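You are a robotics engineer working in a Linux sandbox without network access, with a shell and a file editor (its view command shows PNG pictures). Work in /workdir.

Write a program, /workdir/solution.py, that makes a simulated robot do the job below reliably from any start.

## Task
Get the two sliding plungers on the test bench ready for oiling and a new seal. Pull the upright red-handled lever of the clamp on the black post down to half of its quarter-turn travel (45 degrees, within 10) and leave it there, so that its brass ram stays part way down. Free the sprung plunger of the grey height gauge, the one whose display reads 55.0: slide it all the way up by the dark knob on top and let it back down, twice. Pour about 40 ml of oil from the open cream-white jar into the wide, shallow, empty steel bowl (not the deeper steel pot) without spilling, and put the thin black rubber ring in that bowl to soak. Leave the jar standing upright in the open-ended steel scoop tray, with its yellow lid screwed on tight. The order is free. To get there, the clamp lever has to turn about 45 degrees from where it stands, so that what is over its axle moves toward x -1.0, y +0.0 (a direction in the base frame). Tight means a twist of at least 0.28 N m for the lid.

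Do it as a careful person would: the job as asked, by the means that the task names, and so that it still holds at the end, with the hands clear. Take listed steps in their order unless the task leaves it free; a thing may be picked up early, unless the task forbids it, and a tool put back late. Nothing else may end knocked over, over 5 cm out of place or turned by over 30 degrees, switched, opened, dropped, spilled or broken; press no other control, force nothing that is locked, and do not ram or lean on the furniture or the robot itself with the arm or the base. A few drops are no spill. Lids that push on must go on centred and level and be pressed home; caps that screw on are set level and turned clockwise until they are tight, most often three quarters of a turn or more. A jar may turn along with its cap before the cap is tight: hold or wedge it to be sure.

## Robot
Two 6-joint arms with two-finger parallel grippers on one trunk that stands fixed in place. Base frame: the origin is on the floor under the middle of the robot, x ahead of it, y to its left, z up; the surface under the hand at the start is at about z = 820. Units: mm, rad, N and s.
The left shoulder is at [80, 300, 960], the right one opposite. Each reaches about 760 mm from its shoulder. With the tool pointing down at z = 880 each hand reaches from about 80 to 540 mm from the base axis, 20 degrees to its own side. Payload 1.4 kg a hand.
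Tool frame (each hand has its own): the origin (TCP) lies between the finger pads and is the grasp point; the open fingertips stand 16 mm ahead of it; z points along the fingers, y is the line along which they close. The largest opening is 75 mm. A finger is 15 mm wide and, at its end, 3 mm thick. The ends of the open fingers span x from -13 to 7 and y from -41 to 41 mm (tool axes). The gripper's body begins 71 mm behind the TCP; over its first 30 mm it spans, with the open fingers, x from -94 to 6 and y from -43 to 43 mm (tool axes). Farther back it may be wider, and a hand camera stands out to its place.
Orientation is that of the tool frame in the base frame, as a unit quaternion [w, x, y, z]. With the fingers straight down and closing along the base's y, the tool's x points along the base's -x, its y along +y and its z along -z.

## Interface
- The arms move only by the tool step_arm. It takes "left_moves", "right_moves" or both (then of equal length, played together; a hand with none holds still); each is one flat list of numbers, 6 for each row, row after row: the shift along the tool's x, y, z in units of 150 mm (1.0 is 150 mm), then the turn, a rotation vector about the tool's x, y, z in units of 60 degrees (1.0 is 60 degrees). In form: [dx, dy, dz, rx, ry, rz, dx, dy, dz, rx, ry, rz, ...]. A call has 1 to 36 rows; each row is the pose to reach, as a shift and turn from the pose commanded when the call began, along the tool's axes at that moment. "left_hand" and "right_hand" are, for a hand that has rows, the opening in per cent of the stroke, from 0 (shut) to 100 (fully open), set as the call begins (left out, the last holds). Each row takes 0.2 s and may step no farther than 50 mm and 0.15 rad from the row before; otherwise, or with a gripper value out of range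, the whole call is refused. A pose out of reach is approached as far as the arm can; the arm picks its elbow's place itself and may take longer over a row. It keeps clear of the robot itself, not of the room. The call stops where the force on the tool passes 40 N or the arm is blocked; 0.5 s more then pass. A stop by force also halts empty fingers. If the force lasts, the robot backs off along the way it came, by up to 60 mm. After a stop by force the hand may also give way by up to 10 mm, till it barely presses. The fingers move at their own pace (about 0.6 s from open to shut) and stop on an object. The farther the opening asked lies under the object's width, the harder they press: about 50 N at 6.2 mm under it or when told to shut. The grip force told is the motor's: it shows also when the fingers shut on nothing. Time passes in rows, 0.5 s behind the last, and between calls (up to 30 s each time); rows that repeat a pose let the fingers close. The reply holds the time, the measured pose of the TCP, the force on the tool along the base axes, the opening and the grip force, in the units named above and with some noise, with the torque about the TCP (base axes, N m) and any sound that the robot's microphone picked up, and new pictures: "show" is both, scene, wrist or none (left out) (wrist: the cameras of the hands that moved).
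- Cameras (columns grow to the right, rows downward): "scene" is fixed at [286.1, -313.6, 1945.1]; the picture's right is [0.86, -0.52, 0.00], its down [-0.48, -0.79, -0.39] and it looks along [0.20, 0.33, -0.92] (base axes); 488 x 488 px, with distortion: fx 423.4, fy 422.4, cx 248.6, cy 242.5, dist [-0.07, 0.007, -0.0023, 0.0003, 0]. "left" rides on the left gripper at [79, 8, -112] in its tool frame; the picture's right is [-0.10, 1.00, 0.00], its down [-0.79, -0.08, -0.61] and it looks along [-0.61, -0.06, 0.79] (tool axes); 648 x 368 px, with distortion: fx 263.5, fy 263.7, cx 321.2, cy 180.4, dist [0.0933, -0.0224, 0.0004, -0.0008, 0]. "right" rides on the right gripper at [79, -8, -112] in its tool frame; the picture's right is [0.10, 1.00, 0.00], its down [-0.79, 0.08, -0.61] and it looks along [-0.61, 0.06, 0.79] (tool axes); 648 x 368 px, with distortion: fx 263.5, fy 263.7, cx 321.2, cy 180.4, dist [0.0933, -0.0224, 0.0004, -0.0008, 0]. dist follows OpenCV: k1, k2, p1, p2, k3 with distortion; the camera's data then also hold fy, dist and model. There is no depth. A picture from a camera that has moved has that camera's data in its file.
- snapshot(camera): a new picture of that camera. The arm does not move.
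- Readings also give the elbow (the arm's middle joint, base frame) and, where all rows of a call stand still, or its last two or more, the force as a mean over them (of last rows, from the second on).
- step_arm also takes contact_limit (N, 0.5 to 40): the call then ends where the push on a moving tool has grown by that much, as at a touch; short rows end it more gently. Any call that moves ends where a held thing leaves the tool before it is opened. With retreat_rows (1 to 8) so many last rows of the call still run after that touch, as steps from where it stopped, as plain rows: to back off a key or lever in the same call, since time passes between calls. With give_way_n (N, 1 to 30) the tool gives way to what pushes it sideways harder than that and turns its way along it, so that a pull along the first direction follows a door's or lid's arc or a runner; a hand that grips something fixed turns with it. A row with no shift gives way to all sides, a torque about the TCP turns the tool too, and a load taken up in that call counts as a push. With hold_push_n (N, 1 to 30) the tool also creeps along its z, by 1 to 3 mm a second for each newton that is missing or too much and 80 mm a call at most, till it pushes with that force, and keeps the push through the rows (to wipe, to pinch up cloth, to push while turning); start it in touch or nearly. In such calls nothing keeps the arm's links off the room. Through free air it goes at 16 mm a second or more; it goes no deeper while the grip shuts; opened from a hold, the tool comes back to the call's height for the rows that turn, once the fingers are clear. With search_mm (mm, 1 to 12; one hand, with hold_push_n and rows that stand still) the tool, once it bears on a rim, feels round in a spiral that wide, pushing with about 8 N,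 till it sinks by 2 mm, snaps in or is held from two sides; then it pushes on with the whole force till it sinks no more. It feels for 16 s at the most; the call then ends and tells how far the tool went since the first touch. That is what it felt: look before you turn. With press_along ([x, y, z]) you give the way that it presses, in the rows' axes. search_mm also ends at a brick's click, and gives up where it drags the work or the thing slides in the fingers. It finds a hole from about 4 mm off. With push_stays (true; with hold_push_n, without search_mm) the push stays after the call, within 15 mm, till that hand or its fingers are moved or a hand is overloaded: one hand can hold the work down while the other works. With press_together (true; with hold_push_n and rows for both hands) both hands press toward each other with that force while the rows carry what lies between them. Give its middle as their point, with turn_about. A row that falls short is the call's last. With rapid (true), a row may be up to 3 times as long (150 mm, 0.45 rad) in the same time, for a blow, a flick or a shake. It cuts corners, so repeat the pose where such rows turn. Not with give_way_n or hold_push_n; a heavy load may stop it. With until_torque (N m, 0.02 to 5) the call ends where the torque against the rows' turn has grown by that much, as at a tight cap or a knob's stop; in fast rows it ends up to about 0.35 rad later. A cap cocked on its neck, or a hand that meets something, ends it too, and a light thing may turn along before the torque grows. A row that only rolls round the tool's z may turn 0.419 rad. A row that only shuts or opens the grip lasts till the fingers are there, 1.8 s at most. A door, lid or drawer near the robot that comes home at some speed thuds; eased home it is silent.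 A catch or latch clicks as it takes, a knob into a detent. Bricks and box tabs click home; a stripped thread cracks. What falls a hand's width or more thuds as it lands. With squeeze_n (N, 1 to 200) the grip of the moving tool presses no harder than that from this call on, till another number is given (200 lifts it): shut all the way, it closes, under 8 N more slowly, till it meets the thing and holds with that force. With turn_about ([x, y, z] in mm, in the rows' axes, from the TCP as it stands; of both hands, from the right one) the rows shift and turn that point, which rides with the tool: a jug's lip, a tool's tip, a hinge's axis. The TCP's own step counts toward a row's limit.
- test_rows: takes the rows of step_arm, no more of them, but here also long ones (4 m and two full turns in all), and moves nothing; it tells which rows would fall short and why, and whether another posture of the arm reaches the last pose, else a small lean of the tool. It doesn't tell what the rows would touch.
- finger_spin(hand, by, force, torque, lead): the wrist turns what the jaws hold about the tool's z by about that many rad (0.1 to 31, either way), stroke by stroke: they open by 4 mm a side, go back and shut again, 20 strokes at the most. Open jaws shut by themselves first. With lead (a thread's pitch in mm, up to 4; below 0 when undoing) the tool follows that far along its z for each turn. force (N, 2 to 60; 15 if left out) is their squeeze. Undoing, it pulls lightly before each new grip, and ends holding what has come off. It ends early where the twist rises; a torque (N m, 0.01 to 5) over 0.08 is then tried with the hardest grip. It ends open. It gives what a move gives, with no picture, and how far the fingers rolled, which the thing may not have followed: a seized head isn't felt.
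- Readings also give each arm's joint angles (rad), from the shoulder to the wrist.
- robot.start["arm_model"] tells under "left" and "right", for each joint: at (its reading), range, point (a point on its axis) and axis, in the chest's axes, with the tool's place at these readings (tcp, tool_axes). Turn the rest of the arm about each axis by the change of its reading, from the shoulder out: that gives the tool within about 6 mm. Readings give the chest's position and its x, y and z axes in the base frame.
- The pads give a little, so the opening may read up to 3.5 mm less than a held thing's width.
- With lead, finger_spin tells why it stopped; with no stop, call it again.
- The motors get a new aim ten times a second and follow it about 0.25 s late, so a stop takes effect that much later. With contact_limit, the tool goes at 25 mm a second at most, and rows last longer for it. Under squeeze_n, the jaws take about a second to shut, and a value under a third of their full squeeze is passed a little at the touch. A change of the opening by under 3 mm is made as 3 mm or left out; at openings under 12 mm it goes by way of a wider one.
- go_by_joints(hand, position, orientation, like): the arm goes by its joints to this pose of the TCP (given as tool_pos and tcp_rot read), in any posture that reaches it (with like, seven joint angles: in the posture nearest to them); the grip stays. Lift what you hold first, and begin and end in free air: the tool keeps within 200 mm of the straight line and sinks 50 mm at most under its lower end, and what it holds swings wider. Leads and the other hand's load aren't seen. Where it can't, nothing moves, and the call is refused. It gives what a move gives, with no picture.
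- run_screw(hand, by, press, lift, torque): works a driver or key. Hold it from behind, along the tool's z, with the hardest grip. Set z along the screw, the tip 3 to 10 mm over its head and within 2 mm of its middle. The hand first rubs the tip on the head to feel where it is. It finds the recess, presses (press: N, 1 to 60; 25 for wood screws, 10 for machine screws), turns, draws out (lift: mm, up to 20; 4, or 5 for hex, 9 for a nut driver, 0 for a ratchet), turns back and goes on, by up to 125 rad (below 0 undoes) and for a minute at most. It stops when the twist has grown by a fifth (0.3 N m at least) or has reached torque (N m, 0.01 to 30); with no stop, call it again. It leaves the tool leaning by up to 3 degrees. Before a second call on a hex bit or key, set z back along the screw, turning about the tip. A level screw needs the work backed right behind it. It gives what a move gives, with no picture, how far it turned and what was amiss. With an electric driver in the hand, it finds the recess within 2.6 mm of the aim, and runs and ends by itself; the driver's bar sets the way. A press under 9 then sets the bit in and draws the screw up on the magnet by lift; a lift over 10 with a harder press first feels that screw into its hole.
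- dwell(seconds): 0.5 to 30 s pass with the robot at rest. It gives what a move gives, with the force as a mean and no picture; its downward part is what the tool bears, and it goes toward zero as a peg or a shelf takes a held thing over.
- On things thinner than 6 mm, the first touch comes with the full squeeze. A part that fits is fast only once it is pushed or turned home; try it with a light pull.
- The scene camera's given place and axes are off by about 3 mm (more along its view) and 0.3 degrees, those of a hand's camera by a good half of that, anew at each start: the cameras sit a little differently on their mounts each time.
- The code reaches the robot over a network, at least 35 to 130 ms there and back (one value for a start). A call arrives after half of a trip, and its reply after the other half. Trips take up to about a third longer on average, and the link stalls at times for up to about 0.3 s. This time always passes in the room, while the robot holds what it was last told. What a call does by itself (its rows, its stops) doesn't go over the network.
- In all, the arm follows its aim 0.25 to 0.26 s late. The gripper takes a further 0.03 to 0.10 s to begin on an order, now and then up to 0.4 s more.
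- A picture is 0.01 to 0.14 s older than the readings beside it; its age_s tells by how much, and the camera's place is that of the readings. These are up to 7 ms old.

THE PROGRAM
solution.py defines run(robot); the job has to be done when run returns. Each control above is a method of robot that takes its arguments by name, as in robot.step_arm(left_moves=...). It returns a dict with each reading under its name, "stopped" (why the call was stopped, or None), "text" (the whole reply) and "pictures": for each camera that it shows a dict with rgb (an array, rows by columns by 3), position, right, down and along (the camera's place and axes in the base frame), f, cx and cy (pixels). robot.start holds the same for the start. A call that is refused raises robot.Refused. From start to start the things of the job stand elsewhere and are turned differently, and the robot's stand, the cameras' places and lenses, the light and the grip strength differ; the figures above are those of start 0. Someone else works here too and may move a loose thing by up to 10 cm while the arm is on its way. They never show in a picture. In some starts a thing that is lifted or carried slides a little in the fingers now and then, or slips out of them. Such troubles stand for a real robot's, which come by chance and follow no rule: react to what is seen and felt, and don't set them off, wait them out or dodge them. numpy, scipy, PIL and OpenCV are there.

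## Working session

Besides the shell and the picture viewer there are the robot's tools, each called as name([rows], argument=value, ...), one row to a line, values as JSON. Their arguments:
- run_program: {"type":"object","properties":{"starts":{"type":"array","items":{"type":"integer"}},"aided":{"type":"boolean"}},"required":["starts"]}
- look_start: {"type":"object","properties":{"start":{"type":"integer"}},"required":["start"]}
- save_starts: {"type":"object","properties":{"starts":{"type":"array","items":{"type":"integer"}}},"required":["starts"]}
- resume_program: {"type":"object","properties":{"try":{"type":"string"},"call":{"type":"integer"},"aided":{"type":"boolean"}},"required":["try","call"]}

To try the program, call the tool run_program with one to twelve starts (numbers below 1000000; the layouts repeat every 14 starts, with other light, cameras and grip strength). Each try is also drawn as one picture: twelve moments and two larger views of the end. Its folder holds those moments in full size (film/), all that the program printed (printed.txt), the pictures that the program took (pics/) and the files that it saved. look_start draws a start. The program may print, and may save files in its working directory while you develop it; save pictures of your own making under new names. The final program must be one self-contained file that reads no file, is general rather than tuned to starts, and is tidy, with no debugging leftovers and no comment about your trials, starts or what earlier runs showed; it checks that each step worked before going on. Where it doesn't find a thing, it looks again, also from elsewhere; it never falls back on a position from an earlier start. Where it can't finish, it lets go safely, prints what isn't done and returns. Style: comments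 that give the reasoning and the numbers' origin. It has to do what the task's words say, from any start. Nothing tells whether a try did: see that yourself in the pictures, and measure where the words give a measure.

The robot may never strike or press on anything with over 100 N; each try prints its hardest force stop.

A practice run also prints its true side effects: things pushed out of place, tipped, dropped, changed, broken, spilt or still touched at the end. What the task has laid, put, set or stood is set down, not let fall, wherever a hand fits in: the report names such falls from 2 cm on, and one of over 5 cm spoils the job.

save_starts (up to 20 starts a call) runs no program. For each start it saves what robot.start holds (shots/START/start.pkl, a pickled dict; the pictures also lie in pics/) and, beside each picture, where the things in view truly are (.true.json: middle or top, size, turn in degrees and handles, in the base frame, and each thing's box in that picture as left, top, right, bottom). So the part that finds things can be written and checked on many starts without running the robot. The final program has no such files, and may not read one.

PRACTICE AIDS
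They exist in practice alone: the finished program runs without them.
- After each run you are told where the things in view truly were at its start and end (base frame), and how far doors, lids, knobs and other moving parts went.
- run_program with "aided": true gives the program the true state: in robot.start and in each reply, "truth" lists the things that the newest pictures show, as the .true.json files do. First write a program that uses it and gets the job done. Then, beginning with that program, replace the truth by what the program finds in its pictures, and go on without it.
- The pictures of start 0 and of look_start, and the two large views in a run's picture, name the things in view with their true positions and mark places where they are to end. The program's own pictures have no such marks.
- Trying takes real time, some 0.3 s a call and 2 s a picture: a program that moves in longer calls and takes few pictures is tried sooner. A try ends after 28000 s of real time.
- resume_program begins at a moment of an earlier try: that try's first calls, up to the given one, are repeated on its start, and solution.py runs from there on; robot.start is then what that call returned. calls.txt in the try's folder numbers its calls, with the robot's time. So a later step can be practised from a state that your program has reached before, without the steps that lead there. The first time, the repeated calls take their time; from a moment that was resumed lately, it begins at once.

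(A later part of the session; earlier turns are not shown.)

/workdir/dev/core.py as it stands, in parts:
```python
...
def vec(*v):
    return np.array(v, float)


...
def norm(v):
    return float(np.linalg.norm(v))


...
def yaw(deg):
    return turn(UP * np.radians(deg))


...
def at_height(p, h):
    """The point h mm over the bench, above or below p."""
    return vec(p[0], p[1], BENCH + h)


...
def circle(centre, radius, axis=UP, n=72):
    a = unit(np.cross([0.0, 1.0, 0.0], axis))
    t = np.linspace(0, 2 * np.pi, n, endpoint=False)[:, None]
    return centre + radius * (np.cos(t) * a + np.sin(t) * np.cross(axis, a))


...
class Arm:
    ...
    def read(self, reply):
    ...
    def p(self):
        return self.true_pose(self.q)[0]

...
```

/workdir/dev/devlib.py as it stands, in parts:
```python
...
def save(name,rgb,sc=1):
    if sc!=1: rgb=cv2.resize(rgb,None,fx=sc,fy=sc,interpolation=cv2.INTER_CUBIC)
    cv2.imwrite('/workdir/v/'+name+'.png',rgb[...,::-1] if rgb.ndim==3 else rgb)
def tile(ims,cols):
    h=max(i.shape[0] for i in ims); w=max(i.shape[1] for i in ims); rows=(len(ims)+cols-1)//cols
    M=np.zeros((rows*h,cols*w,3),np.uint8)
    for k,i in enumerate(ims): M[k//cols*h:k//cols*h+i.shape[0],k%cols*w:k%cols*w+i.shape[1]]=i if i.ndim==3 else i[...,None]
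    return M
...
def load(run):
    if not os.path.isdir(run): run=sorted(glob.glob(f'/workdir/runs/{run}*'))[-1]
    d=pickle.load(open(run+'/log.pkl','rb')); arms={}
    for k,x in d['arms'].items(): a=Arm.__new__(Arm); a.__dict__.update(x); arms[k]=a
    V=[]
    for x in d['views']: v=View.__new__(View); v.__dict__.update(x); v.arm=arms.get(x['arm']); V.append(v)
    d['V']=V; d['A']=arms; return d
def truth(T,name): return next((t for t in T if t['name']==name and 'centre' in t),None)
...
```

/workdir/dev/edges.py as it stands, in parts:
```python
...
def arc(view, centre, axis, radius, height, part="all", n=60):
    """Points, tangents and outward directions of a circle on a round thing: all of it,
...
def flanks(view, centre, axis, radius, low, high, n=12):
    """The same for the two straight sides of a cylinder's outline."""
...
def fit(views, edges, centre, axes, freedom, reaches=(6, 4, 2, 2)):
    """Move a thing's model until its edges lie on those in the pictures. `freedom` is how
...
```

```bash
cd /workdir; cat dev/survey.py dev/edges.py dev/spy.py dev/devlib.py; ls runs 2>/dev/null; ls shots
```

```text
# Postures for the first look round, for the left hand (mirrored for the right): x, y, height
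# over the bench, heading, pitch and roll. They stay over the loose things and short of the
# fixtures, and bend the wrist in many ways so that each joint's error shows by itself.
SURVEY = [(300, 370, 165, 10, 85, 0), (340, 290, 160, 25, 75, 70), (330, 190, 160, -15, 88, -55),
          (390, 120, 150, -40, 65, 0), (350, 80, 160, -25, 80, 45), (400, 210, 175, -50, 70, -45),
          (440, 300, 170, -20, 72, 20), (290, 250, 190, -10, 60, -15)]
PARK = (250, 420, 200, 30, 65, 0)       # out of the way and out of the scene camera's sight line


def posture(arm, spec):
    x, y, h, head, pitch, roll = spec
    return at_height((x, arm.out * y), h), aim(arm.out * head, pitch, arm.out * roll)


def look_round(robot, arms):
    views = []
    for arm in arms:
        arm.line(*posture(arm, (360, 300, 150, 0, 80, 0)), step=30)
    for arm in arms:
        for spec in SURVEY + [PARK]:
            arm.play(arm.sweep(arm.solve(*posture(arm, spec))))
            if spec is not PARK:
                views.append(arm.look())
    views.append(View(robot.snapshot(camera="scene")["pictures"]["scene"]))
    return views

# -------------------------------------------------------------- finding edges

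def tint(rgb, name):
    """One number for each pixel, little affected by exposure and colour cast."""
    r, g, b = np.moveaxis(rgb.astype(np.float32), -1, 0)
    if name == "yellow":
        return (np.minimum(r, 1.3 * g) - b) / (r + b + 30) * 2
    if name == "red":
        return (r - np.maximum(g, b)) / (r + 30) * 2
    return np.log((r + g + b) / 3 + 15)


def arc(view, centre, axis, radius, height, part="all", n=60):
    """Points, tangents and outward directions of a circle on a round thing: all of it,
    or the part that is near to or far from the camera."""
    middle = centre + height * axis
    points = circle(middle, radius, axis, n)
    outward = (points - middle) / radius
    facing = ((view.o - points) * outward).sum(1)
    keep = {"all": np.ones(n, bool), "near": facing > 0, "far": facing < 0}[part]
    return points[keep], np.cross(axis, outward[keep]), outward[keep]


def flanks(view, centre, axis, radius, low, high, n=12):
    """The same for the two straight sides of a cylinder's outline."""
    toward = view.o - centre - ((view.o - centre) @ axis) * axis
    cos = min(1.0, radius / norm(toward))
    sides = [cos * unit(toward) + s * np.sqrt(1 - cos ** 2) * unit(np.cross(axis, toward)) for s in (-1, 1)]
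    n = n if cos < 0.8 else 0       # from right above, no sides show
    outward = np.repeat(sides, n, axis=0)
    along = np.tile(np.linspace(low, high, n), 2)[:, None] * axis
    return centre + radius * outward + along, np.tile(axis, (2 * n, 1)), outward


def segment(a, b, outward, n=16):
    """The same for a straight edge, short of its corners."""
    points = a + np.linspace(0.06, 0.94, n)[:, None] * (b - a)
    return points, np.tile(unit(b - a), (n, 1)), np.tile(outward, (n, 1))


def find_edges(view, curve, name, kind, reach):
    """Look across a curve for an edge: a "fall" or "rise" outward, a "step" either way,
    or a "bright" or "dark" line. For the points in sight, returns them, their pixels'
    normals, how far off the edge lies (pixels) and how clear it is (0 to 1)."""
    points, tangents, outward = curve
    if len(points) == 0:
        return points, np.zeros((0, 2)), np.zeros(0), np.zeros(0)
    uv = view.pixels(points)
    along = unit(view.pixels(points + 0.2 * tangents) - uv + 1e-9)
    normal = along[:, ::-1] * [1, -1]
    normal *= np.where(((view.pixels(points + 0.2 * outward) - uv) * normal).sum(1) < 0, -1, 1)[:, None]
    steps = np.arange(-2 * reach - 5, 2 * reach + 6) / 2
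    strip = uv[:, None] + steps[:, None] * normal[:, None]
    samples = [view.sample(strip + d * along[:, None]) for d in (-1, 0, 1)]
    v = np.mean([tint(rgb, name) for rgb, _ in samples], axis=0)
    seen = samples[1][1][:, len(steps) // 2 - 5:len(steps) // 2 + 6].all(1)
    rise = v[:, 6:-2] - v[:, 2:-6]
    ridge = v[:, 4:-4] - (v[:, :-8] + v[:, 8:]) / 2
    answer = {"rise": rise, "fall": -rise, "step": np.abs(rise), "bright": ridge, "dark": -ridge}[kind]
    answer, steps = answer * samples[1][1][:, 4:-4], steps[4:-4]
    soft = np.maximum(answer, 0) / (np.abs(answer) + 0.1)
    best = (soft * np.exp(-0.25 * (steps / reach) ** 2))[:, 1:-1].argmax(1) + 1
    rows = np.arange(len(best))
    for _ in range(3):      # from the weighted choice, climb to the edge's own peak
        best = np.clip(best + np.array([answer[rows, best + d] for d in (-1, 0, 1)]).argmax(0) - 1,
                       1, len(steps) - 2)
    a, b, c = (answer[rows, best + d] for d in (-1, 0, 1))
    shift = steps[best] + 0.5 * np.clip((c - a) / np.maximum(2 * (2 * b - a - c), 1e-6), -1, 1)
    clear = np.clip((b - 0.02) / 0.1, 0, 1)
    return points[seen], normal[seen], shift[seen], clear[seen]


def fit(views, edges, centre, axes, freedom, reaches=(6, 4, 2, 2)):
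    """Move a thing's model until its edges lie on those in the pictures. `freedom` is how
    far it may be off: along the base's three axes (mm) and about them (degrees). Returns
    its place, its axes, the share of its edges in sight that were found, and their number."""
    scale = np.r_[freedom[:3], np.radians(freedom[3:])]
    x, start, start_axes = np.zeros(6), centre, axes
    for reach in reaches:
        J, shift, clear = [], [], []
        for view in views:
            for curve, name, kind in edges(view, centre, axes):
                points, normal, d, c = find_edges(view, curve, name, kind, reach)
                if len(points):
                    uv = view.pixels(points)
                    G = np.stack([((view.pixels(points + 0.1 * e) - uv) * normal).sum(1) / 0.1
                                  for e in np.eye(3)], 1)
                    J.append(np.hstack([G, np.cross(points - centre, G)]) * scale)
                    shift.append(d)
                    clear.append(c)
        if not J:
            return centre, axes, 0.0, 0
        J, shift, clear = np.vstack(J), np.concatenate(shift), np.concatenate(clear)
        step = np.zeros(6)
        for width in (reach / 2, reach / 3, reach / 4, reach / 4):
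            w = clear / (1 + ((shift - J @ step) / width) ** 2) ** 2
            step = np.linalg.solve(J.T @ (J * w[:, None]) + np.eye(6), J.T @ (w * shift) - x)
        x += step
        centre, axes = start + (x * scale)[:3], turn((x * scale)[3:]) @ start_axes
    return centre, axes, float((clear * (np.abs(shift - J @ step) < 1.0)).mean()), len(shift)

import pickle as _pk, time as _tm
class Spy:
    def __init__(s,r): s.r=r; s.start=r.start; s.Refused=r.Refused; s.log=[]; s.tag=''; s.truth=r.start.get('truth'); s.n=0
    def __getattr__(s,n):
        f=getattr(s.r,n)
        def g(**kw):
            r=f(**kw); s.n+=1
            if r.get('truth'): s.truth=r['truth']
            s.log.append((n,{k:v for k,v in kw.items() if 'moves' not in k},r,s.tag)); s.last=r; return r
        return g
    def thing(s,name):
        return next((t for t in s.truth if t['name']==name and 'centre' in t),None)
_f=open('out.txt','w')
def P(*a): print(*a,file=_f,flush=True)
def st(a): return f"{a.side} p={a.p.round(1)} z={a.R[:,2].round(3)} F={a.force} T={a.torque} open={a.opening} gf={a.squeeze}"
_views=[]
_vi=View.__init__
def _init(self,*a,**k):
    _vi(self,*a,**k); _views.append(self); self.tag=_spy[0].tag if _spy else ''; self.call=_spy[0].n if _spy else 0
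    if self.arm: self.lean=self.arm.lean.copy(); self.opening=self.arm.opening
    self.truth=_spy[0].truth if _spy else None
View.__init__=_init
_spy=[]
def dump(robot):
    arms={v.arm.side:{k:x for k,x in v.arm.__dict__.items() if k!='robot'} for v in _views if v.arm}
    V=[dict(v.__dict__,arm=v.arm.side if v.arm else None) for v in _views]
    L=[(n,kw,{k:x for k,x in r.items() if k!='pictures'},t) for n,kw,r,t in robot.log]
    _pk.dump(dict(arms=arms,views=V,calls=L,truth0=robot.start.get('truth')),open('log.pkl','wb'))
def spied(main):
    def run(robot):
        np.set_printoptions(precision=2,suppress=True,linewidth=150)
        r=Spy(robot); _spy.append(r)
        try: main(r)
        finally: dump(r)
    return run
import pickle,sys,os,time
from core import *
np.set_printoptions(precision=2,suppress=True,linewidth=170)
class FakeRobot:
    def __init__(s,start): s.start=start
def arms_of(s):
    r=FakeRobot(pickle.load(open(f'/workdir/shots/{s}/start.pkl','rb'))); return Arm(r,'left'),Arm(r,'right')
def save(name,rgb,sc=1):
    if sc!=1: rgb=cv2.resize(rgb,None,fx=sc,fy=sc,interpolation=cv2.INTER_CUBIC)
    cv2.imwrite('/workdir/v/'+name+'.png',rgb[...,::-1] if rgb.ndim==3 else rgb)
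def tile(ims,cols):
    h=max(i.shape[0] for i in ims); w=max(i.shape[1] for i in ims); rows=(len(ims)+cols-1)//cols
    M=np.zeros((rows*h,cols*w,3),np.uint8)
    for k,i in enumerate(ims): M[k//cols*h:k//cols*h+i.shape[0],k%cols*w:k%cols*w+i.shape[1]]=i if i.ndim==3 else i[...,None]
    return M
import glob
def load(run):
    if not os.path.isdir(run): run=sorted(glob.glob(f'/workdir/runs/{run}*'))[-1]
    d=pickle.load(open(run+'/log.pkl','rb')); arms={}
    for k,x in d['arms'].items(): a=Arm.__new__(Arm); a.__dict__.update(x); arms[k]=a
    V=[]
    for x in d['views']: v=View.__new__(View); v.__dict__.update(x); v.arm=arms.get(x['arm']); V.append(v)
    d['V']=V; d['A']=arms; return d
def truth(T,name): return next((t for t in T if t['name']==name and 'centre' in t),None)
def draw(v,curves,box=None,sc=4,gamma=1):
    if box is None:
        uv=v.pixels(np.vstack(curves)); lo=np.maximum(uv.min(0)-15,0).astype(int); hi=(uv.max(0)+15).astype(int); box=(*lo,*hi)
    im=v.rgb[box[1]:box[3],box[0]:box[2]]; im=(255*(im/255.)**gamma).astype(np.uint8)
    im=cv2.resize(im,None,fx=sc,fy=sc,interpolation=cv2.INTER_CUBIC)
    cols=[(255,0,0),(0,255,0),(0,128,255),(255,0,255),(0,255,255)]
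    for k,c in enumerate(curves):
        for u in (v.pixels(c)-box[:2]+.5)*sc-.5: cv2.circle(im,(int(round(u[0])),int(round(u[1]))),1,cols[k%5],-1)
    return im
def side_view(v,c,w,h0,h1,sc=5,gamma=0.7,n=None):
    d=unit((c-v.o)*[1,1,0]) if n is None else n; r=np.cross(d,UP); a,b=np.meshgrid(np.arange(-w,w,1/sc),np.arange(h1,h0,-1/sc))
    G=at_height(c,0)+a[...,None]*r+b[...,None]*UP
    im=cv2.remap(v.rgb,v.pixels(G).astype(np.float32),None,cv2.INTER_CUBIC); im=(255*(im/255.)**gamma).astype(np.uint8)
    for k in range(-w//10*10,w,10): im[::4,int((k+w)*sc)]=(255,0,0) if k==0 else (0,255,0)
    for k in range(h0//10*10+10,h1,10):
        im[int((h1-k)*sc),::4]=(0,255,0); cv2.putText(im,str(k),(0,int((h1-k)*sc)),0,.4,(255,255,0))
    return im
exec(open('/workdir/dev/edges.py').read())
def shape_fit(views,edges,x0,sig,reaches=(4,3,2,2,2)):
    x=np.array(x0,float); sig=np.array(sig,float)
    for reach in reaches:
        J,S,C=[],[],[]
        for v in views:
            E=edges(v,x); D=[edges(v,x+np.eye(len(x))[k]*1e-4) for k in range(len(x))]
            for g,(cur,name,kind) in enumerate(E):
                if any(len(d[g][0][0])!=len(cur[0]) for d in D): continue
                p,n,s,c=find_edges(v,cur,name,kind,reach)
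                if not len(p): continue
                idx=[np.flatnonzero((cur[0]==q).all(1))[0] for q in p]; uv=v.pixels(p)
                J.append(np.stack([((v.pixels(d[g][0][0][idx])-uv)*n).sum(1)*1e4 for d in D],1)*sig); S.append(s); C.append(c)
        J,S,C=np.vstack(J),np.concatenate(S),np.concatenate(C); st=np.zeros(len(x))
        for wd in (reach/2,reach/3,reach/4,reach/4):
            w=C/(1+((S-J@st)/wd)**2)**2; st=np.linalg.solve(J.T@(J*w[:,None])+np.eye(len(x)),J.T@(w*S))
        x+=st*sig
    return x,float((C*(np.abs(S)<1)).mean())
003_start3
004_start3
004_start4
005_start2
006_start7
0
1
10
12
13
14
15
16
17
18
19
2
3
4
5
6
7
8
9
```

```bash
cd /workdir; cat dev/e4.py; cat shots/7/pics/*scene*.true.json 2>/dev/null | head -c 6000; ls shots/7 shots/7/pics; ls runs/006_start7
```

```text
@spied
def run(robot):
    L,R=Arm(robot,'left'),Arm(robot,'right'); T={t['name']:t for t in robot.start['truth'] if 'centre' in t}
    V=look_round(robot,[L,R]); P(calibrate(V,[L,R]))
    def go(a,p,Rr,tag):
        q=a.solve(p,Rr)
        if q is None: P('no reach',tag); return
        a.play(a.sweep(q)); e=a.p-p; a.settle(p,Rr); P(tag,e,a.p-p); robot.tag=tag; a.look()
    def see(a,target,head,pitch,down,dist,tag,roll=0):
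        "camera at this distance from the target, looking `down` degrees below the level"
        Rr=aim(head,pitch,roll); d=level(head)*np.cos(np.radians(down))-UP*np.sin(np.radians(down))
        go(a,target-d*dist-Rr@a.eye,Rr,tag)
    C=lambda n:vec(*T[n]['centre']); jar=at_height(C('assembly oil jar'),88); h=L.facing(jar)
    go(L,vec(330,200,1000),aim(-20,70),'via')
    see(L,jar,h,75,52,175,'jar52'); see(L,jar,h,75,60,175,'jar60'); see(L,jar,h,80,66,170,'jar66'); see(L,jar,h+25,75,55,200,'jar55')
    see(L,jar-UP*40,h,50,30,260,'jar30')
    lid=C('lid'); see(L,lid,L.facing(lid),85,60,200,'lid'); see(L,lid,L.facing(lid)+20,60,40,240,'lid40')
    tr=C('steel scoop tray'); go(L,vec(330,200,1000),aim(-20,70),'via')
    for dh in (-35,0,35): see(L,tr,L.facing(tr)+dh,75,58,260,'tray')
    knob=vec(*T['gauge lifting knob']['handles'][0]); go(L,vec(400,200,1060),aim(-20,40),'via')
    see(L,knob,L.facing(knob),25,0,200,'knob'); see(L,knob,L.facing(knob)+25,25,5,200,'knob'); see(L,knob,L.facing(knob)-20,25,5,200,'knob')
    go(L,vec(400,200,1060),aim(-20,40),'via'); go(L,*posture(L,PARK),'park')
    go(R,vec(330,-250,1000),aim(10,70),'via')
    b=C('weighing bowl'); see(R,b,R.facing(b),75,58,230,'bowl'); see(R,b,R.facing(b)+20,55,35,280,'bowl')
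    b=C('rubber o-ring'); see(R,b,R.facing(b),85,58,220,'ring')
    lev=vec(*T['clamp lever']['handles'][0]); go(R,vec(400,-250,1060),aim(10,40),'via')
    see(R,lev-UP*30,R.facing(lev),25,0,230,'lever'); see(R,lev-UP*30,R.facing(lev)+30,25,0,230,'lever'); see(R,lev-UP*30,R.facing(lev)-25,25,0,230,'lever')
{"time_s": 0.0, "things": [{"name": "clamp lever", "centre": [688.0, -208.0, 1068.0], "handles": [[688.0, -209.0, 1108.0]], "moves": "turns", "axis": [0.0, -1.0, 0.0], "pivot": [688.0, -194.0, 1003.0], "now": 0.0, "shut_open": [0.0, 90.0], "box": [322, 130, 343, 170]}, {"name": "gauge lifting knob", "centre": [670.0, 110.0, 1030.0], "handles": [[670.0, 110.0, 1069.0]], "moves": "slides", "axis": [0.0, 0.0, 1.0], "now": -0.0, "shut_open": [0.0, 40.0], "box": [191, 163, 206, 201]}, {"name": "rubber o-ring", "centre": [304.0, -89.0, 822.0], "size": [32.0, 30.0, 4.0], "yaw": 153.0, "tilt": 0, "foot_top_z": [820.0, 824.0], "box": [286, 329, 299, 341]}, {"name": "weigh bowl", "top": [462.0, -121.0, 824.0], "size": [76.0, 76.0], "yaw": -54.0}, {"name": "assembly oil jar", "centre": [519.0, 50.0, 864.0], "size": [68.0, 68.0, 88.0], "yaw": -132.0, "tilt": 0, "foot_top_z": [820.0, 908.0], "box": [218, 241, 244, 272]}, {"name": "weighing bowl", "centre": [462.0, -121.0, 848.0], "size": [120.0, 117.0, 55.0], "yaw": -54.0, "tilt": 0, "foot_top_z": [820.0, 875.0], "box": [276, 248, 323, 294]}, {"name": "steel scoop tray", "top": [395.0, 268.0, 822.0], "size": [80.0, 70.0], "yaw": 76.0}, {"name": "steel scoop tray", "centre": [384.0, 246.0, 855.0], "size": [172.0, 151.0, 70.0], "yaw": 76.0, "tilt": 0, "foot_top_z": [820.0, 890.0], "box": [119, 287, 199, 348]}, {"name": "lid", "centre": [390.0, 80.0, 827.0], "size": [58.0, 57.0, 15.0], "yaw": -180.0, "tilt": 0, "foot_top_z": [820.0, 835.0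], "box": [213, 297, 236, 320]}, {"name": "dust cap", "centre": [628.0, 386.0, 889.0], "size": [13.0, 12.0, 13.0], "yaw": -180.0, "tilt": 0, "foot_top_z": [882.0, 895.0], "box": [98, 222, 104, 228]}, {"name": "capped sample valve", "centre": [628.0, 386.0, 862.0], "size": [18.0, 18.0, 60.0], "yaw": -180.0, "tilt": 0, "foot_top_z": [832.0, 892.0], "box": [102, 226, 110, 231]}, {"name": "water pot", "centre": [650.0, -330.0, 865.0], "size": [110.0, 107.0, 90.0], "yaw": 180.0, "tilt": 0, "foot_top_z": [820.0, 910.0], "box": [344, 172, 390, 220]}, {"name": "tally button", "centre": [650.0, 242.0, 880.0], "moves": "slides", "axis": [0.0, 0.0, -1.0], "now": -0.0, "shut_open": [0.0, 4.0], "box": [152, 211, 159, 218]}, {"name": "dust cap", "centre": [628.0, 434.0, 889.0], "size": [13.0, 12.0, 13.0], "yaw": -180.0, "tilt": 0, "foot_top_z": [882.0, 895.0], "box": [81, 224, 86, 230]}, {"name": "capped sample valve", "centre": [628.0, 434.0, 862.0], "size": [18.0, 18.0, 60.0], "yaw": -180.0, "tilt": 0, "foot_top_z": [832.0, 892.0], "box": [84, 228, 93, 236]}, {"name": "tally zero button", "centre": [650.0, 215.0, 880.0], "moves": "slides", "axis": [0.0, 0.0, -1.0], "now": -0.0, "shut_open": [0.0, 4.0], "box": [163, 210, 169, 216]}]}shots/7:
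pics
start.pkl

shots/7/pics:
000_left.json
000_left.png
000_left.true.json
000_right.json
000_right.png
000_right.true.json
000_scene.json
000_scene.png
000_scene.true.json
calls.txt
film
film.png
log.pkl
out.txt
pics
printed.txt
solution.py
```

look_start(start=7)

```text
time: 0.0
left_tool_pos: [396.4, 302.7, 885.3]
left_tcp_rot: [-0.001, 0.0, 1.0, 0.003]
left_force: [0.0, 0.1, 0.3]
left_torque: [-0.01, 0.02, 0.0]
left_opening: 75.0
left_gripper_force: 0.1
left_joint angles: [-0.005, 0.466, 0.0, 1.627, 1.049, 1.578, -0.003]
left_elbow: [199.0, 301.1, 1196.0]
right_tool_pos: [397.6, -301.7, 884.4]
right_tcp_rot: [0.002, -0.002, 1.0, -0.004]
right_force: [-0.6, -0.1, 0.0]
right_torque: [0.0, -0.04, -0.02]
right_opening: 75.0
right_gripper_force: 0.1
right_joint angles: [0.0, 0.468, 0.0, 1.628, 1.044, 1.578, -0.005]
right_elbow: [198.9, -300.0, 1196.1]
chest position: [0.1, -0.1, 959.9]
chest axes: [[1.0, 0.0, 0.0], [0.0, 1.0, 0.0], [0.0, 0.0, 1.0]]
pictures: runs/007_start7/pics/000_scene.png, runs/007_start7/pics/000_right.png, runs/007_start7/pics/000_left.png
```

View /workdir/runs/007_start7/pics/000_scene.png

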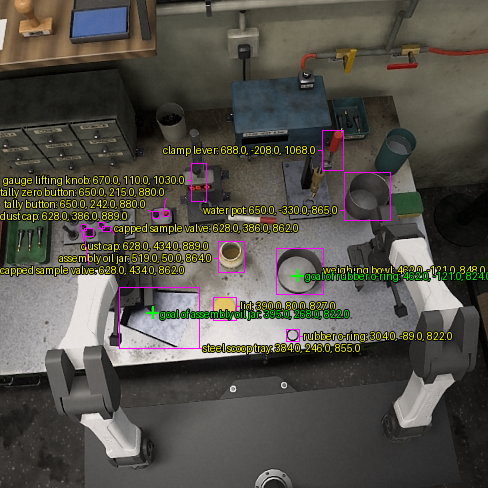

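View /workdir/runs/006_start7/film.png

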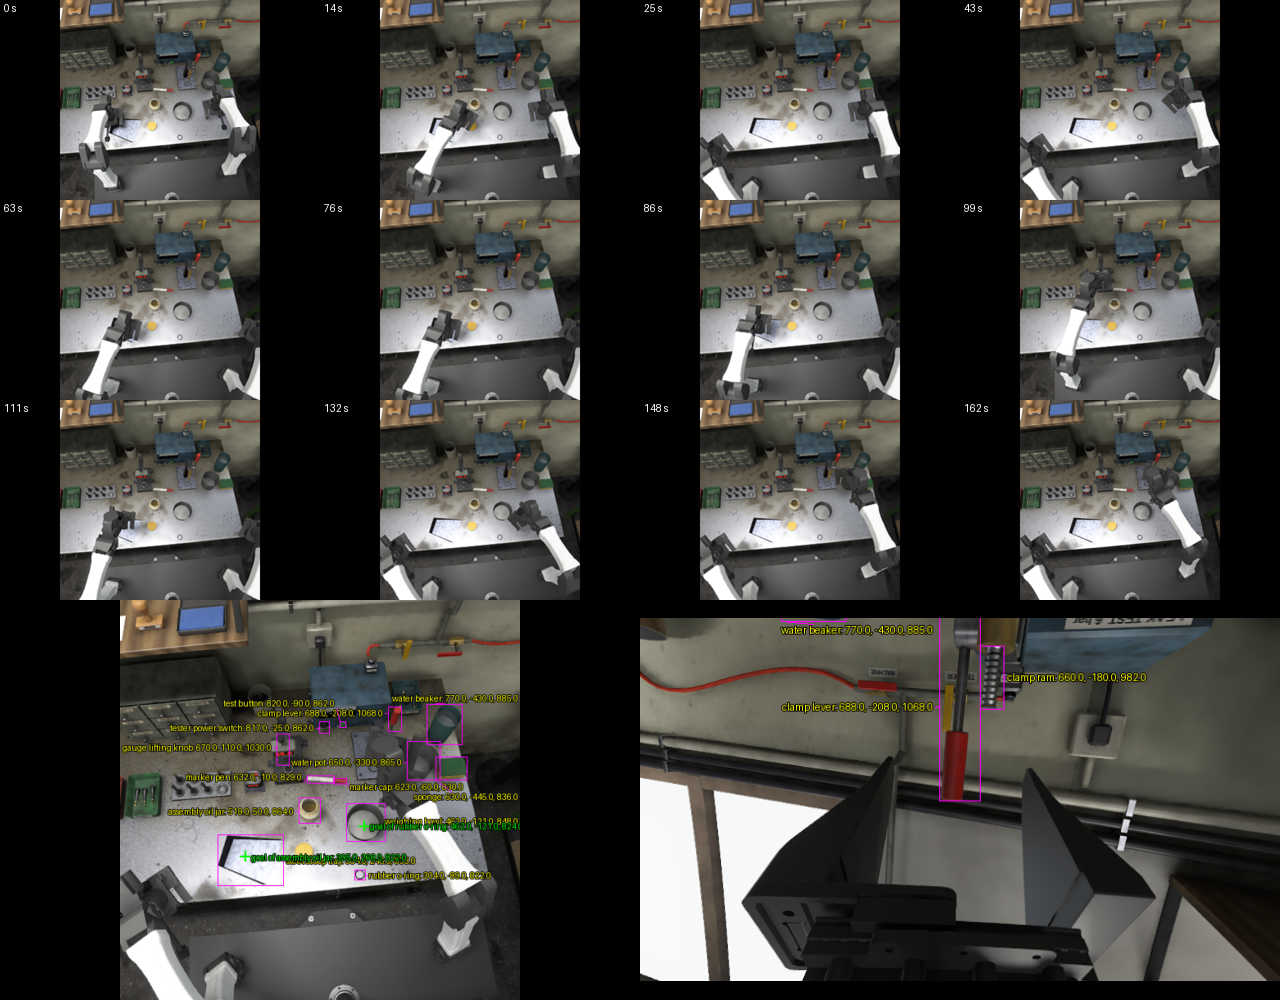

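```bash
cd /workdir/dev; cat > t10.py <<'E'
from devlib import *
d=load('006'); V=d['V']; T=d['truth0']
print([ (i,v.tag) for i,v in enumerate(V)])
ims=[V[i].rgb[::-1,::-1] for i in (3,4,5,11,12,17,18,19,23,24,26,27)]
save('a',tile([im[100:] for im in ims],3))
E
python3 t10.py
```

```text
[(0, ''), (1, ''), (2, ''), (3, ''), (4, ''), (5, ''), (6, ''), (7, ''), (8, ''), (9, ''), (10, ''), (11, ''), (12, ''), (13, ''), (14, ''), (15, ''), (16, ''), (17, 'via'), (18, 'jar30'), (19, 'lid'), (20, 'lid40'), (21, 'via'), (22, 'tray'), (23, 'tray'), (24, 'tray'), (25, 'via'), (26, 'knob'), (27, 'knob'), (28, 'knob'), (29, 'via'), (30, 'park'), (31, 'via'), (32, 'bowl'), (33, 'bowl'), (34, 'ring'), (35, 'via'), (36, 'lever'), (37, 'lever'), (38, 'lever')]
```

View /workdir/v/a.png

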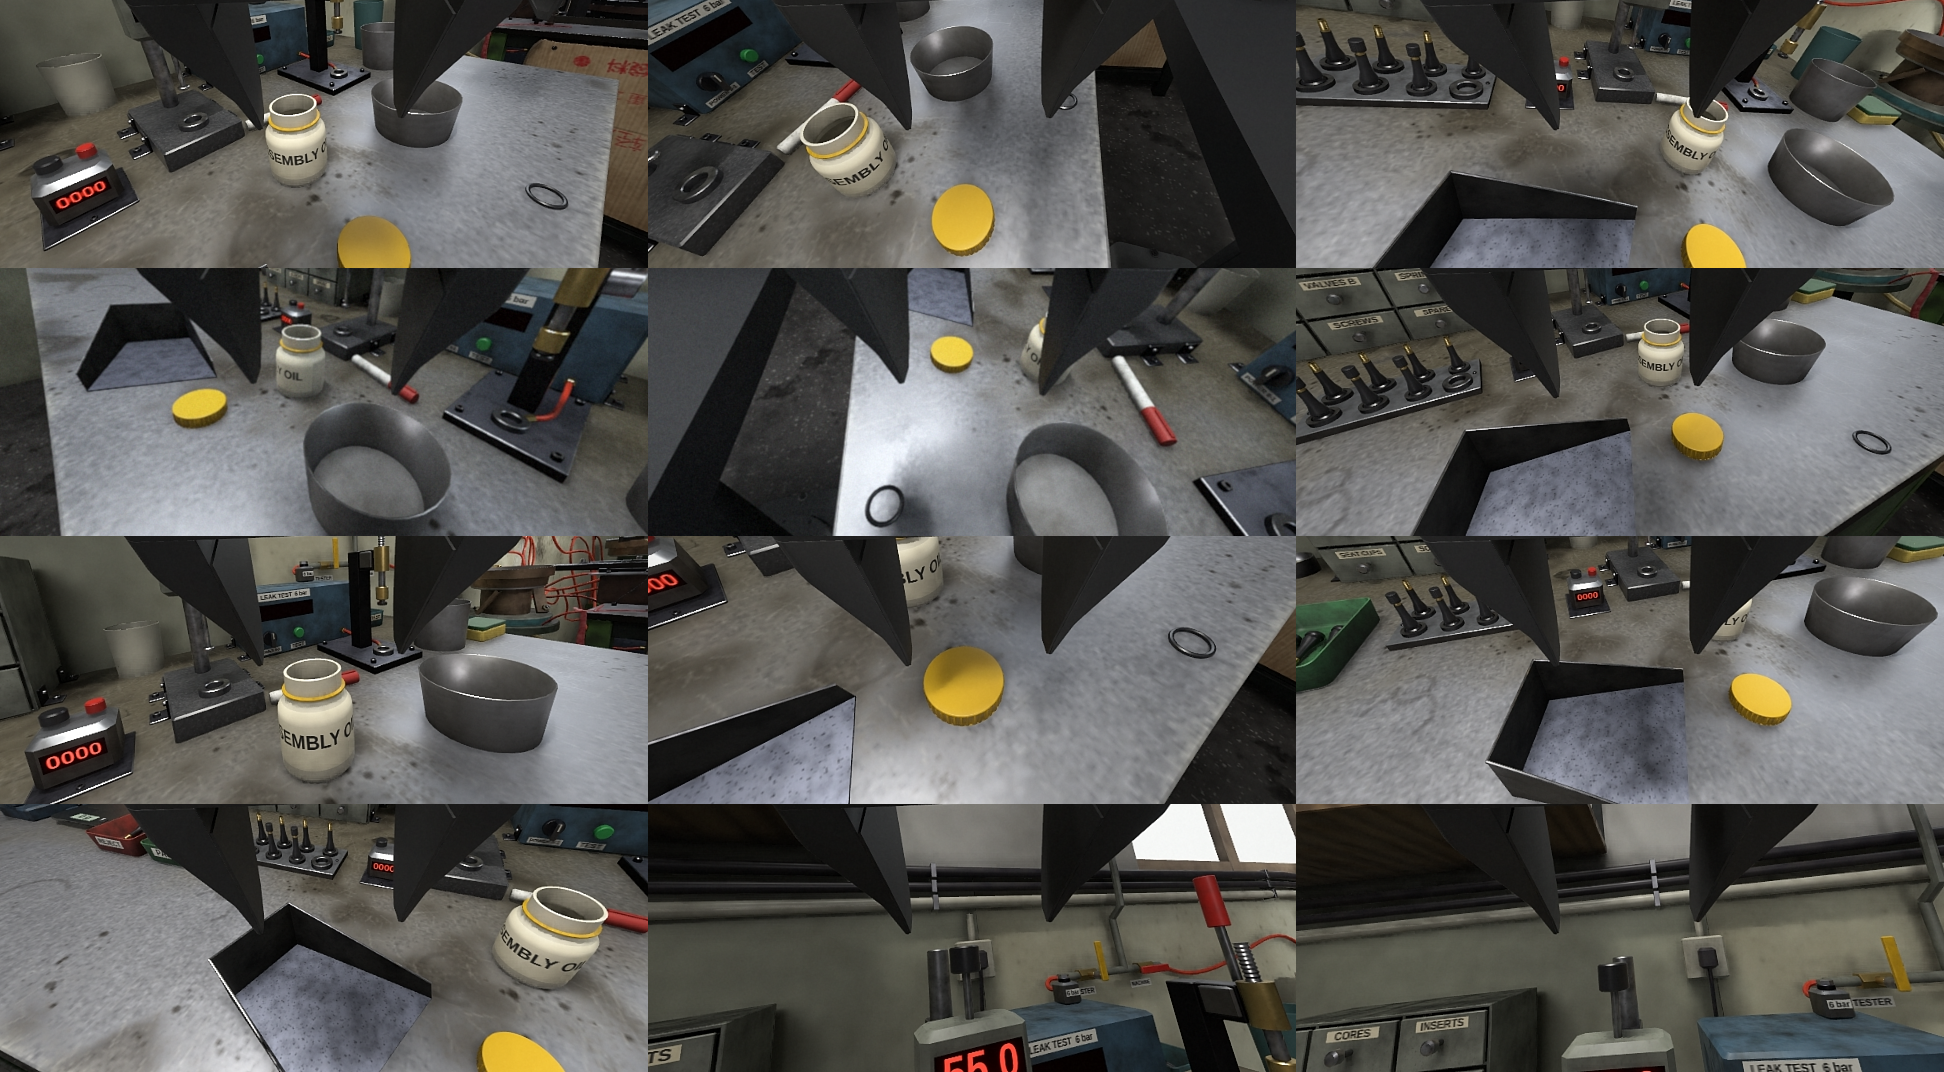

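```bash
cd /workdir/dev; cat > models.py <<'E'

# --------------------------------------------------------- the things' shapes
# All sizes are in mm, measured in the hand cameras' pictures; heights count from the foot.

JAR_R, JAR_H, MOUTH_R, COLLAR_R, COLLAR_H = 34.0, 88.0, 24.5, 28.8, 70.5
LID_R, LID_H = 29.0, 14.5
BOWL_R, BOWL_H = 60.0, 54.0
RING_R, RING_H = 13.9, 3.5


def jar_edges(view, foot, axes):
    up = axes[:, 2]
    return [(arc(view, foot, up, MOUTH_R, JAR_H), "grey", "bright"),
            (arc(view, foot, up, COLLAR_R - 1.3, COLLAR_H, "near"), "yellow", "bright"),
            (flanks(view, foot, up, JAR_R, 10, 46), "grey", "step")]


def lid_edges(view, foot, axes):
    up = axes[:, 2]
    return [(arc(view, foot, up, LID_R - 0.5, LID_H, "far"), "yellow", "fall"),
            (arc(view, foot, up, LID_R - 0.5, LID_H, "near"), "grey", "fall"),
            (arc(view, foot, up, LID_R, 0, "near"), "yellow", "fall")]


def bowl_edges(view, foot, axes):
    up = axes[:, 2]
    return [(arc(view, foot, up, BOWL_R, BOWL_H), "grey", "step"),
            (arc(view, foot, up, 54, 0, "near"), "grey", "rise")]


def ring_edges(view, foot, axes):
    return [(arc(view, foot, axes[:, 2], RING_R, RING_H / 2, n=36), "grey", "dark")]
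E
cat > t11.py <<'E'
from devlib import *
exec(open('models.py').read())
d=load('006'); V=d['V']; T=d['truth0']
for name,E in (('assembly oil jar',jar_edges),('lid',lid_edges),('weighing bowl',bowl_edges),('rubber o-ring',ring_edges)):
    c=at_height(truth(T,name)['centre'],0)
    c1,ax,sh,n=fit(V[:16],E,c+[2,2,0],np.eye(3),vec(8,8,0.01,.01,.01,.01))
    print(name,c1-c,sh,n)
    for i,v in enumerate(V):
        c2,ax,sh,n=fit([v],E,c1,np.eye(3),vec(8,8,0.01,.01,.01,.01))
        if n>20: print('   ',i,v.tag,v.arm and v.arm.side,(c2-c1)[:2],round(sh,2),n,round(norm(v.o-c1)))
E
python3 t11.py
```

```text
assembly oil jar [ 2.9   1.54 -0.  ] 0.5830875039100647 992
    0  left [-2.55  4.6 ] 0.91 112 522
    2  left [-0.56 -0.73] 0.85 112 391
    3  left [-2.2  -0.02] 0.9 112 345
    4  left [ 0.12 -0.4 ] 0.89 100 353
    5  left [-0.34  3.13] 0.78 54 398
    7  left [-0.46  1.96] 0.93 113 481
    11  right [-1.1  4. ] 0.83 112 398
    13  right [ 1.71 -0.25] 0.82 113 454
    15  right [-1.54  0.62] 0.83 113 531
    16  None [-0.71  1.01] 0.94 112 1180
    17 via left [-0.43  0.2 ] 0.96 85 438
    18 jar30 left [-1.76  2.16] 0.8 112 288
    20 lid40 left [ 2.73 -1.31] 0.93 112 358
    21 via left [0.2 1.1] 0.98 86 439
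    22 tray left [-1.31  2.84] 0.91 95 455
    24 tray left [-1.65  1.08] 0.82 112 391
    25 via left [-0.11  3.01] 0.9 98 408
    29 via left [-2.4   1.15] 0.93 99 408
    31 via right [-3.68 -0.55] 0.69 73 515
    33 bowl right [-2.92 -2.73] 0.76 91 444
    35 via right [-2.7  -0.93] 0.67 110 488
lid [ 3.24  3.08 -0.  ] 0.48140275478363037 941
    0  left [-1.3   1.95] 0.67 78 436
    2  left [ 0.02 -2.29] 0.94 86 312
    3  left [-1.9  -2.16] 1.0 42 268
    4  left [-0.44 -2.29] 0.95 85 288
    5  left [-0.08  0.21] 0.96 46 327
    6  left [-0.1   2.97] 0.8 88 391
    7  left [-0.02 -0.31] 0.97 78 381
    11  right [-0.66  4.28] 0.74 88 372
    12  right [-0.65  4.39] 0.76 88 372
    13  right [2.75 0.13] 0.72 88 433
    14  right [ 0.38 -5.5 ] 0.69 88 522
    15  right [0.67 0.62] 0.72 88 478
    16  None [-0.34 -0.92] 0.97 87 1151
    17 via left [-0.56 -1.64] 0.98 88 348
    19 lid left [-0.81 -2.06] 0.86 84 207
    20 lid40 left [ 0.11 -2.92] 0.78 87 246
    21 via left [-0.21 -0.77] 0.97 88 350
    22 tray left [-0.45 -0.84] 0.97 35 381
    23 tray left [-0.91 -1.04] 0.91 88 348
    24 tray left [-0.3  -0.92] 0.86 37 306
    31 via right [-1.25 -0.8 ] 0.73 89 476
    32 bowl right [1.49 3.03] 0.72 88 341
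    33 bowl right [ 0.6  -0.86] 0.74 88 422
weighing bowl [ 4.57  2.45 -0.  ] 0.5476455688476562 886
    3  left [-1.65 -3.55] 0.82 60 424
    4  left [-0.6  -3.56] 0.91 85 417
    5  left [0.9  1.28] 0.72 87 486
    6  left [0.98 4.87] 0.9 51 567
    7  left [ 1.95 -2.9 ] 0.67 75 543
    8  right [-0.62 -2.63] 0.68 87 445
    9  right [-2.81  2.18] 0.88 40 397
    10  right [-0.6   0.42] 0.78 61 341
    11  right [-1.15  2.36] 0.62 68 284
    12  right [-1.72  1.31] 0.72 50 308
    13  right [ 0.72 -0.93] 0.67 82 333
    14  right [ 0.04 -1.59] 0.76 57 376
    15  right [0.3  0.08] 0.66 81 411
    16  None [-0.8   0.05] 0.95 87 1175
    17 via left [ 0.17 -2.66] 0.93 58 508
    18 jar30 left [-0.11 -1.65] 0.83 86 361
    20 lid40 left [ 1.55 -4.24] 0.65 43 389
    21 via left [ 0.76 -1.59] 0.95 58 509
    23 tray left [-1.2  -0.74] 0.79 87 514
    25 via left [1.   0.46] 0.87 62 492
    29 via left [-2.31 -0.41] 0.81 61 491
    31 via right [-0.48  0.53] 0.64 73 390
    32 bowl right [0.   0.97] 0.67 71 256
    33 bowl right [-0.18 -0.21] 0.69 85 301
    34 ring right [-0.01  4.07] 0.71 28 317
rubber o-ring [ 2.51  1.57 -0.  ] 0.5650607943534851 175
    3  left [-0.62 -0.07] 0.83 36 368
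    9  right [0.16 0.28] 0.94 36 369
    12  right [0.   2.87] 0.75 36 280
    14  right [ 2.25 -2.33] 0.94 36 388
    16  None [0.82 0.43] 1.0 36 1143
    17 via left [0.85 0.58] 0.83 36 431
    19 lid left [-0.21 -0.12] 0.81 36 289
    20 lid40 left [-0.42 -1.75] 0.75 36 284
    21 via left [1.45 1.18] 0.86 36 432
    22 tray left [1.4  3.55] 0.92 36 503
    31 via right [-0.58  0.09] 0.97 36 332
    34 ring right [-0.14  3.71] 0.75 36 223
```

```bash
cd /workdir/dev; cat > t12.py <<'E'
from devlib import *
import json
fig=[]
for s in [0,1,2,3,4,5,6,7,8,9,10,12,13]:
    T=json.load(open(f'/workdir/shots/{s}/pics/000_scene.true.json'))['things']
    for k in ('left','right'): T+=json.load(open(f'/workdir/shots/{s}/pics/000_{k}.true.json'))['things']
    g=lambda n:(truth(T,n) or {'centre':[0,0,0]})['centre'][:2]
    j=vec(*g('assembly oil jar')); b=vec(*g('weighing bowl'))
    print(s,'jar',j,'rL %d rR %d'%(norm(j-[60,300]),norm(j-[60,-300])),'bowl',b,'rL %d rR %d'%(norm(b-[60,300]),norm(b-[60,-300])),'lid',g('lid'),'ring',g('rubber o-ring'),'tray',g('steel scoop tray'),truth(T,'steel scoop tray')['yaw'],'knob',g('gauge lifting knob'))
    im=np.full((460,760,3),255,np.uint8); px=lambda p:(int(420-p[1]),int(700-p[0]))
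    cv2.circle(im,px(j),34,(200,150,0),2); cv2.circle(im,px(b),60,(90,90,90),2); cv2.circle(im,px(g('lid')),29,(255,200,0),-1); cv2.circle(im,px(g('rubber o-ring')),15,(0,0,0),2)
    t=truth(T,'steel scoop tray'); Y=yaw(t['yaw']); c=vec(*t['centre'])
    cv2.polylines(im,[np.array([px(c+Y@vec(a,b_,0)) for a,b_ in ((-86,-75),(86,-75),(86,75),(-86,75))])],True,(0,0,255),2)
    tt=next(x for x in T if x['name']=='steel scoop tray' and 'top' in x); cv2.circle(im,px(tt['top']),4,(0,200,0),-1)
    cv2.circle(im,px(g('gauge lifting knob')),10,(0,0,0),-1); cv2.circle(im,px(g('clamp lever')),10,(255,0,0),-1); cv2.putText(im,str(s),(10,30),0,1,(0,0,0),2); cv2.rectangle(im,(0,0),(759,459),(0,0,0),1)
    fig.append(cv2.resize(im,None,fx=.5,fy=.5,interpolation=cv2.INTER_AREA))
save('a',tile(fig,4))
E
python3 t12.py
```

```text
0 jar [459.   8.] rL 494 rR 504 bowl [ 396. -167.] rL 575 rR 361 lid [0, 0] ring [303.0, -173.0] tray [386.0, 212.0] 70.0 knob [620.0, 60.0]
1 jar [431. -16.] rL 487 rR 467 bowl [ 421. -158.] rL 583 rR 387 lid [390.0, 80.0] ring [321.0, -14.0] tray [433.0, 334.0] 106.0 knob [670.0, 110.0]
2 jar [503. -40.] rL 558 rR 513 bowl [ 425. -175.] rL 599 rR 385 lid [390.0, 30.0] ring [288.0, -158.0] tray [442.0, 195.0] 73.0 knob [670.0, 60.0]
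3 jar [513.  56.] rL 514 rR 576 bowl [ 493. -239.] rL 691 rR 437 lid [390.0, 80.0] ring [436.0, -69.0] tray [414.0, 255.0] 26.0 knob [670.0, 110.0]
4 jar [502. 113.] rL 479 rR 604 bowl [502. -93.] rL 591 rR 488 lid [390.0, 80.0] ring [381.0, -86.0] tray [386.0, 295.0] -90.0 knob [670.0, 110.0]
5 jar [485. -18.] rL 530 rR 510 bowl [ 512. -209.] rL 680 rR 461 lid [390.0, 30.0] ring [331.0, -148.0] tray [383.0, 264.0] -64.0 knob [670.0, 60.0]
6 jar [463. -60.] rL 540 rR 469 bowl [ 396. -239.] rL 635 rR 341 lid [0, 0] ring [380.0, -113.0] tray [417.0, 232.0] 53.0 knob [670.0, 60.0]
7 jar [519.  50.] rL 522 rR 577 bowl [ 462. -121.] rL 582 rR 440 lid [390.0, 80.0] ring [304.0, -89.0] tray [384.0, 246.0] 76.0 knob [670.0, 110.0]
8 jar [482. -13.] rL 525 rR 510 bowl [ 511. -170.] rL 651 rR 469 lid [390.0, 30.0] ring [399.0, -202.0] tray [471.0, 308.0] 15.0 knob [670.0, 60.0]
9 jar [495.   9.] rL 523 rR 533 bowl [ 419. -183.] rL 601 rR 377 lid [0, 0] ring [300.0, -41.0] tray [423.0, 168.0] 95.0 knob [670.0, 60.0]
10 jar [448.  10.] rL 484 rR 496 bowl [ 453. -181.] rL 621 rR 410 lid [0, 0] ring [350.0, -151.0] tray [438.0, 238.0] -144.0 knob [620.0, 60.0]
12 jar [453. -46.] rL 523 rR 467 bowl [ 503. -203.] rL 670 rR 453 lid [390.0, 30.0] ring [385.0, -212.0] tray [372.0, 190.0] 151.0 knob [670.0, 60.0]
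13 jar [503. -18.] rL 545 rR 525 bowl [ 365. -199.] rL 584 rR 321 lid [390.0, 30.0] ring [487.0, -155.0] tray [459.0, 190.0] 12.0 knob [670.0, 60.0]
```

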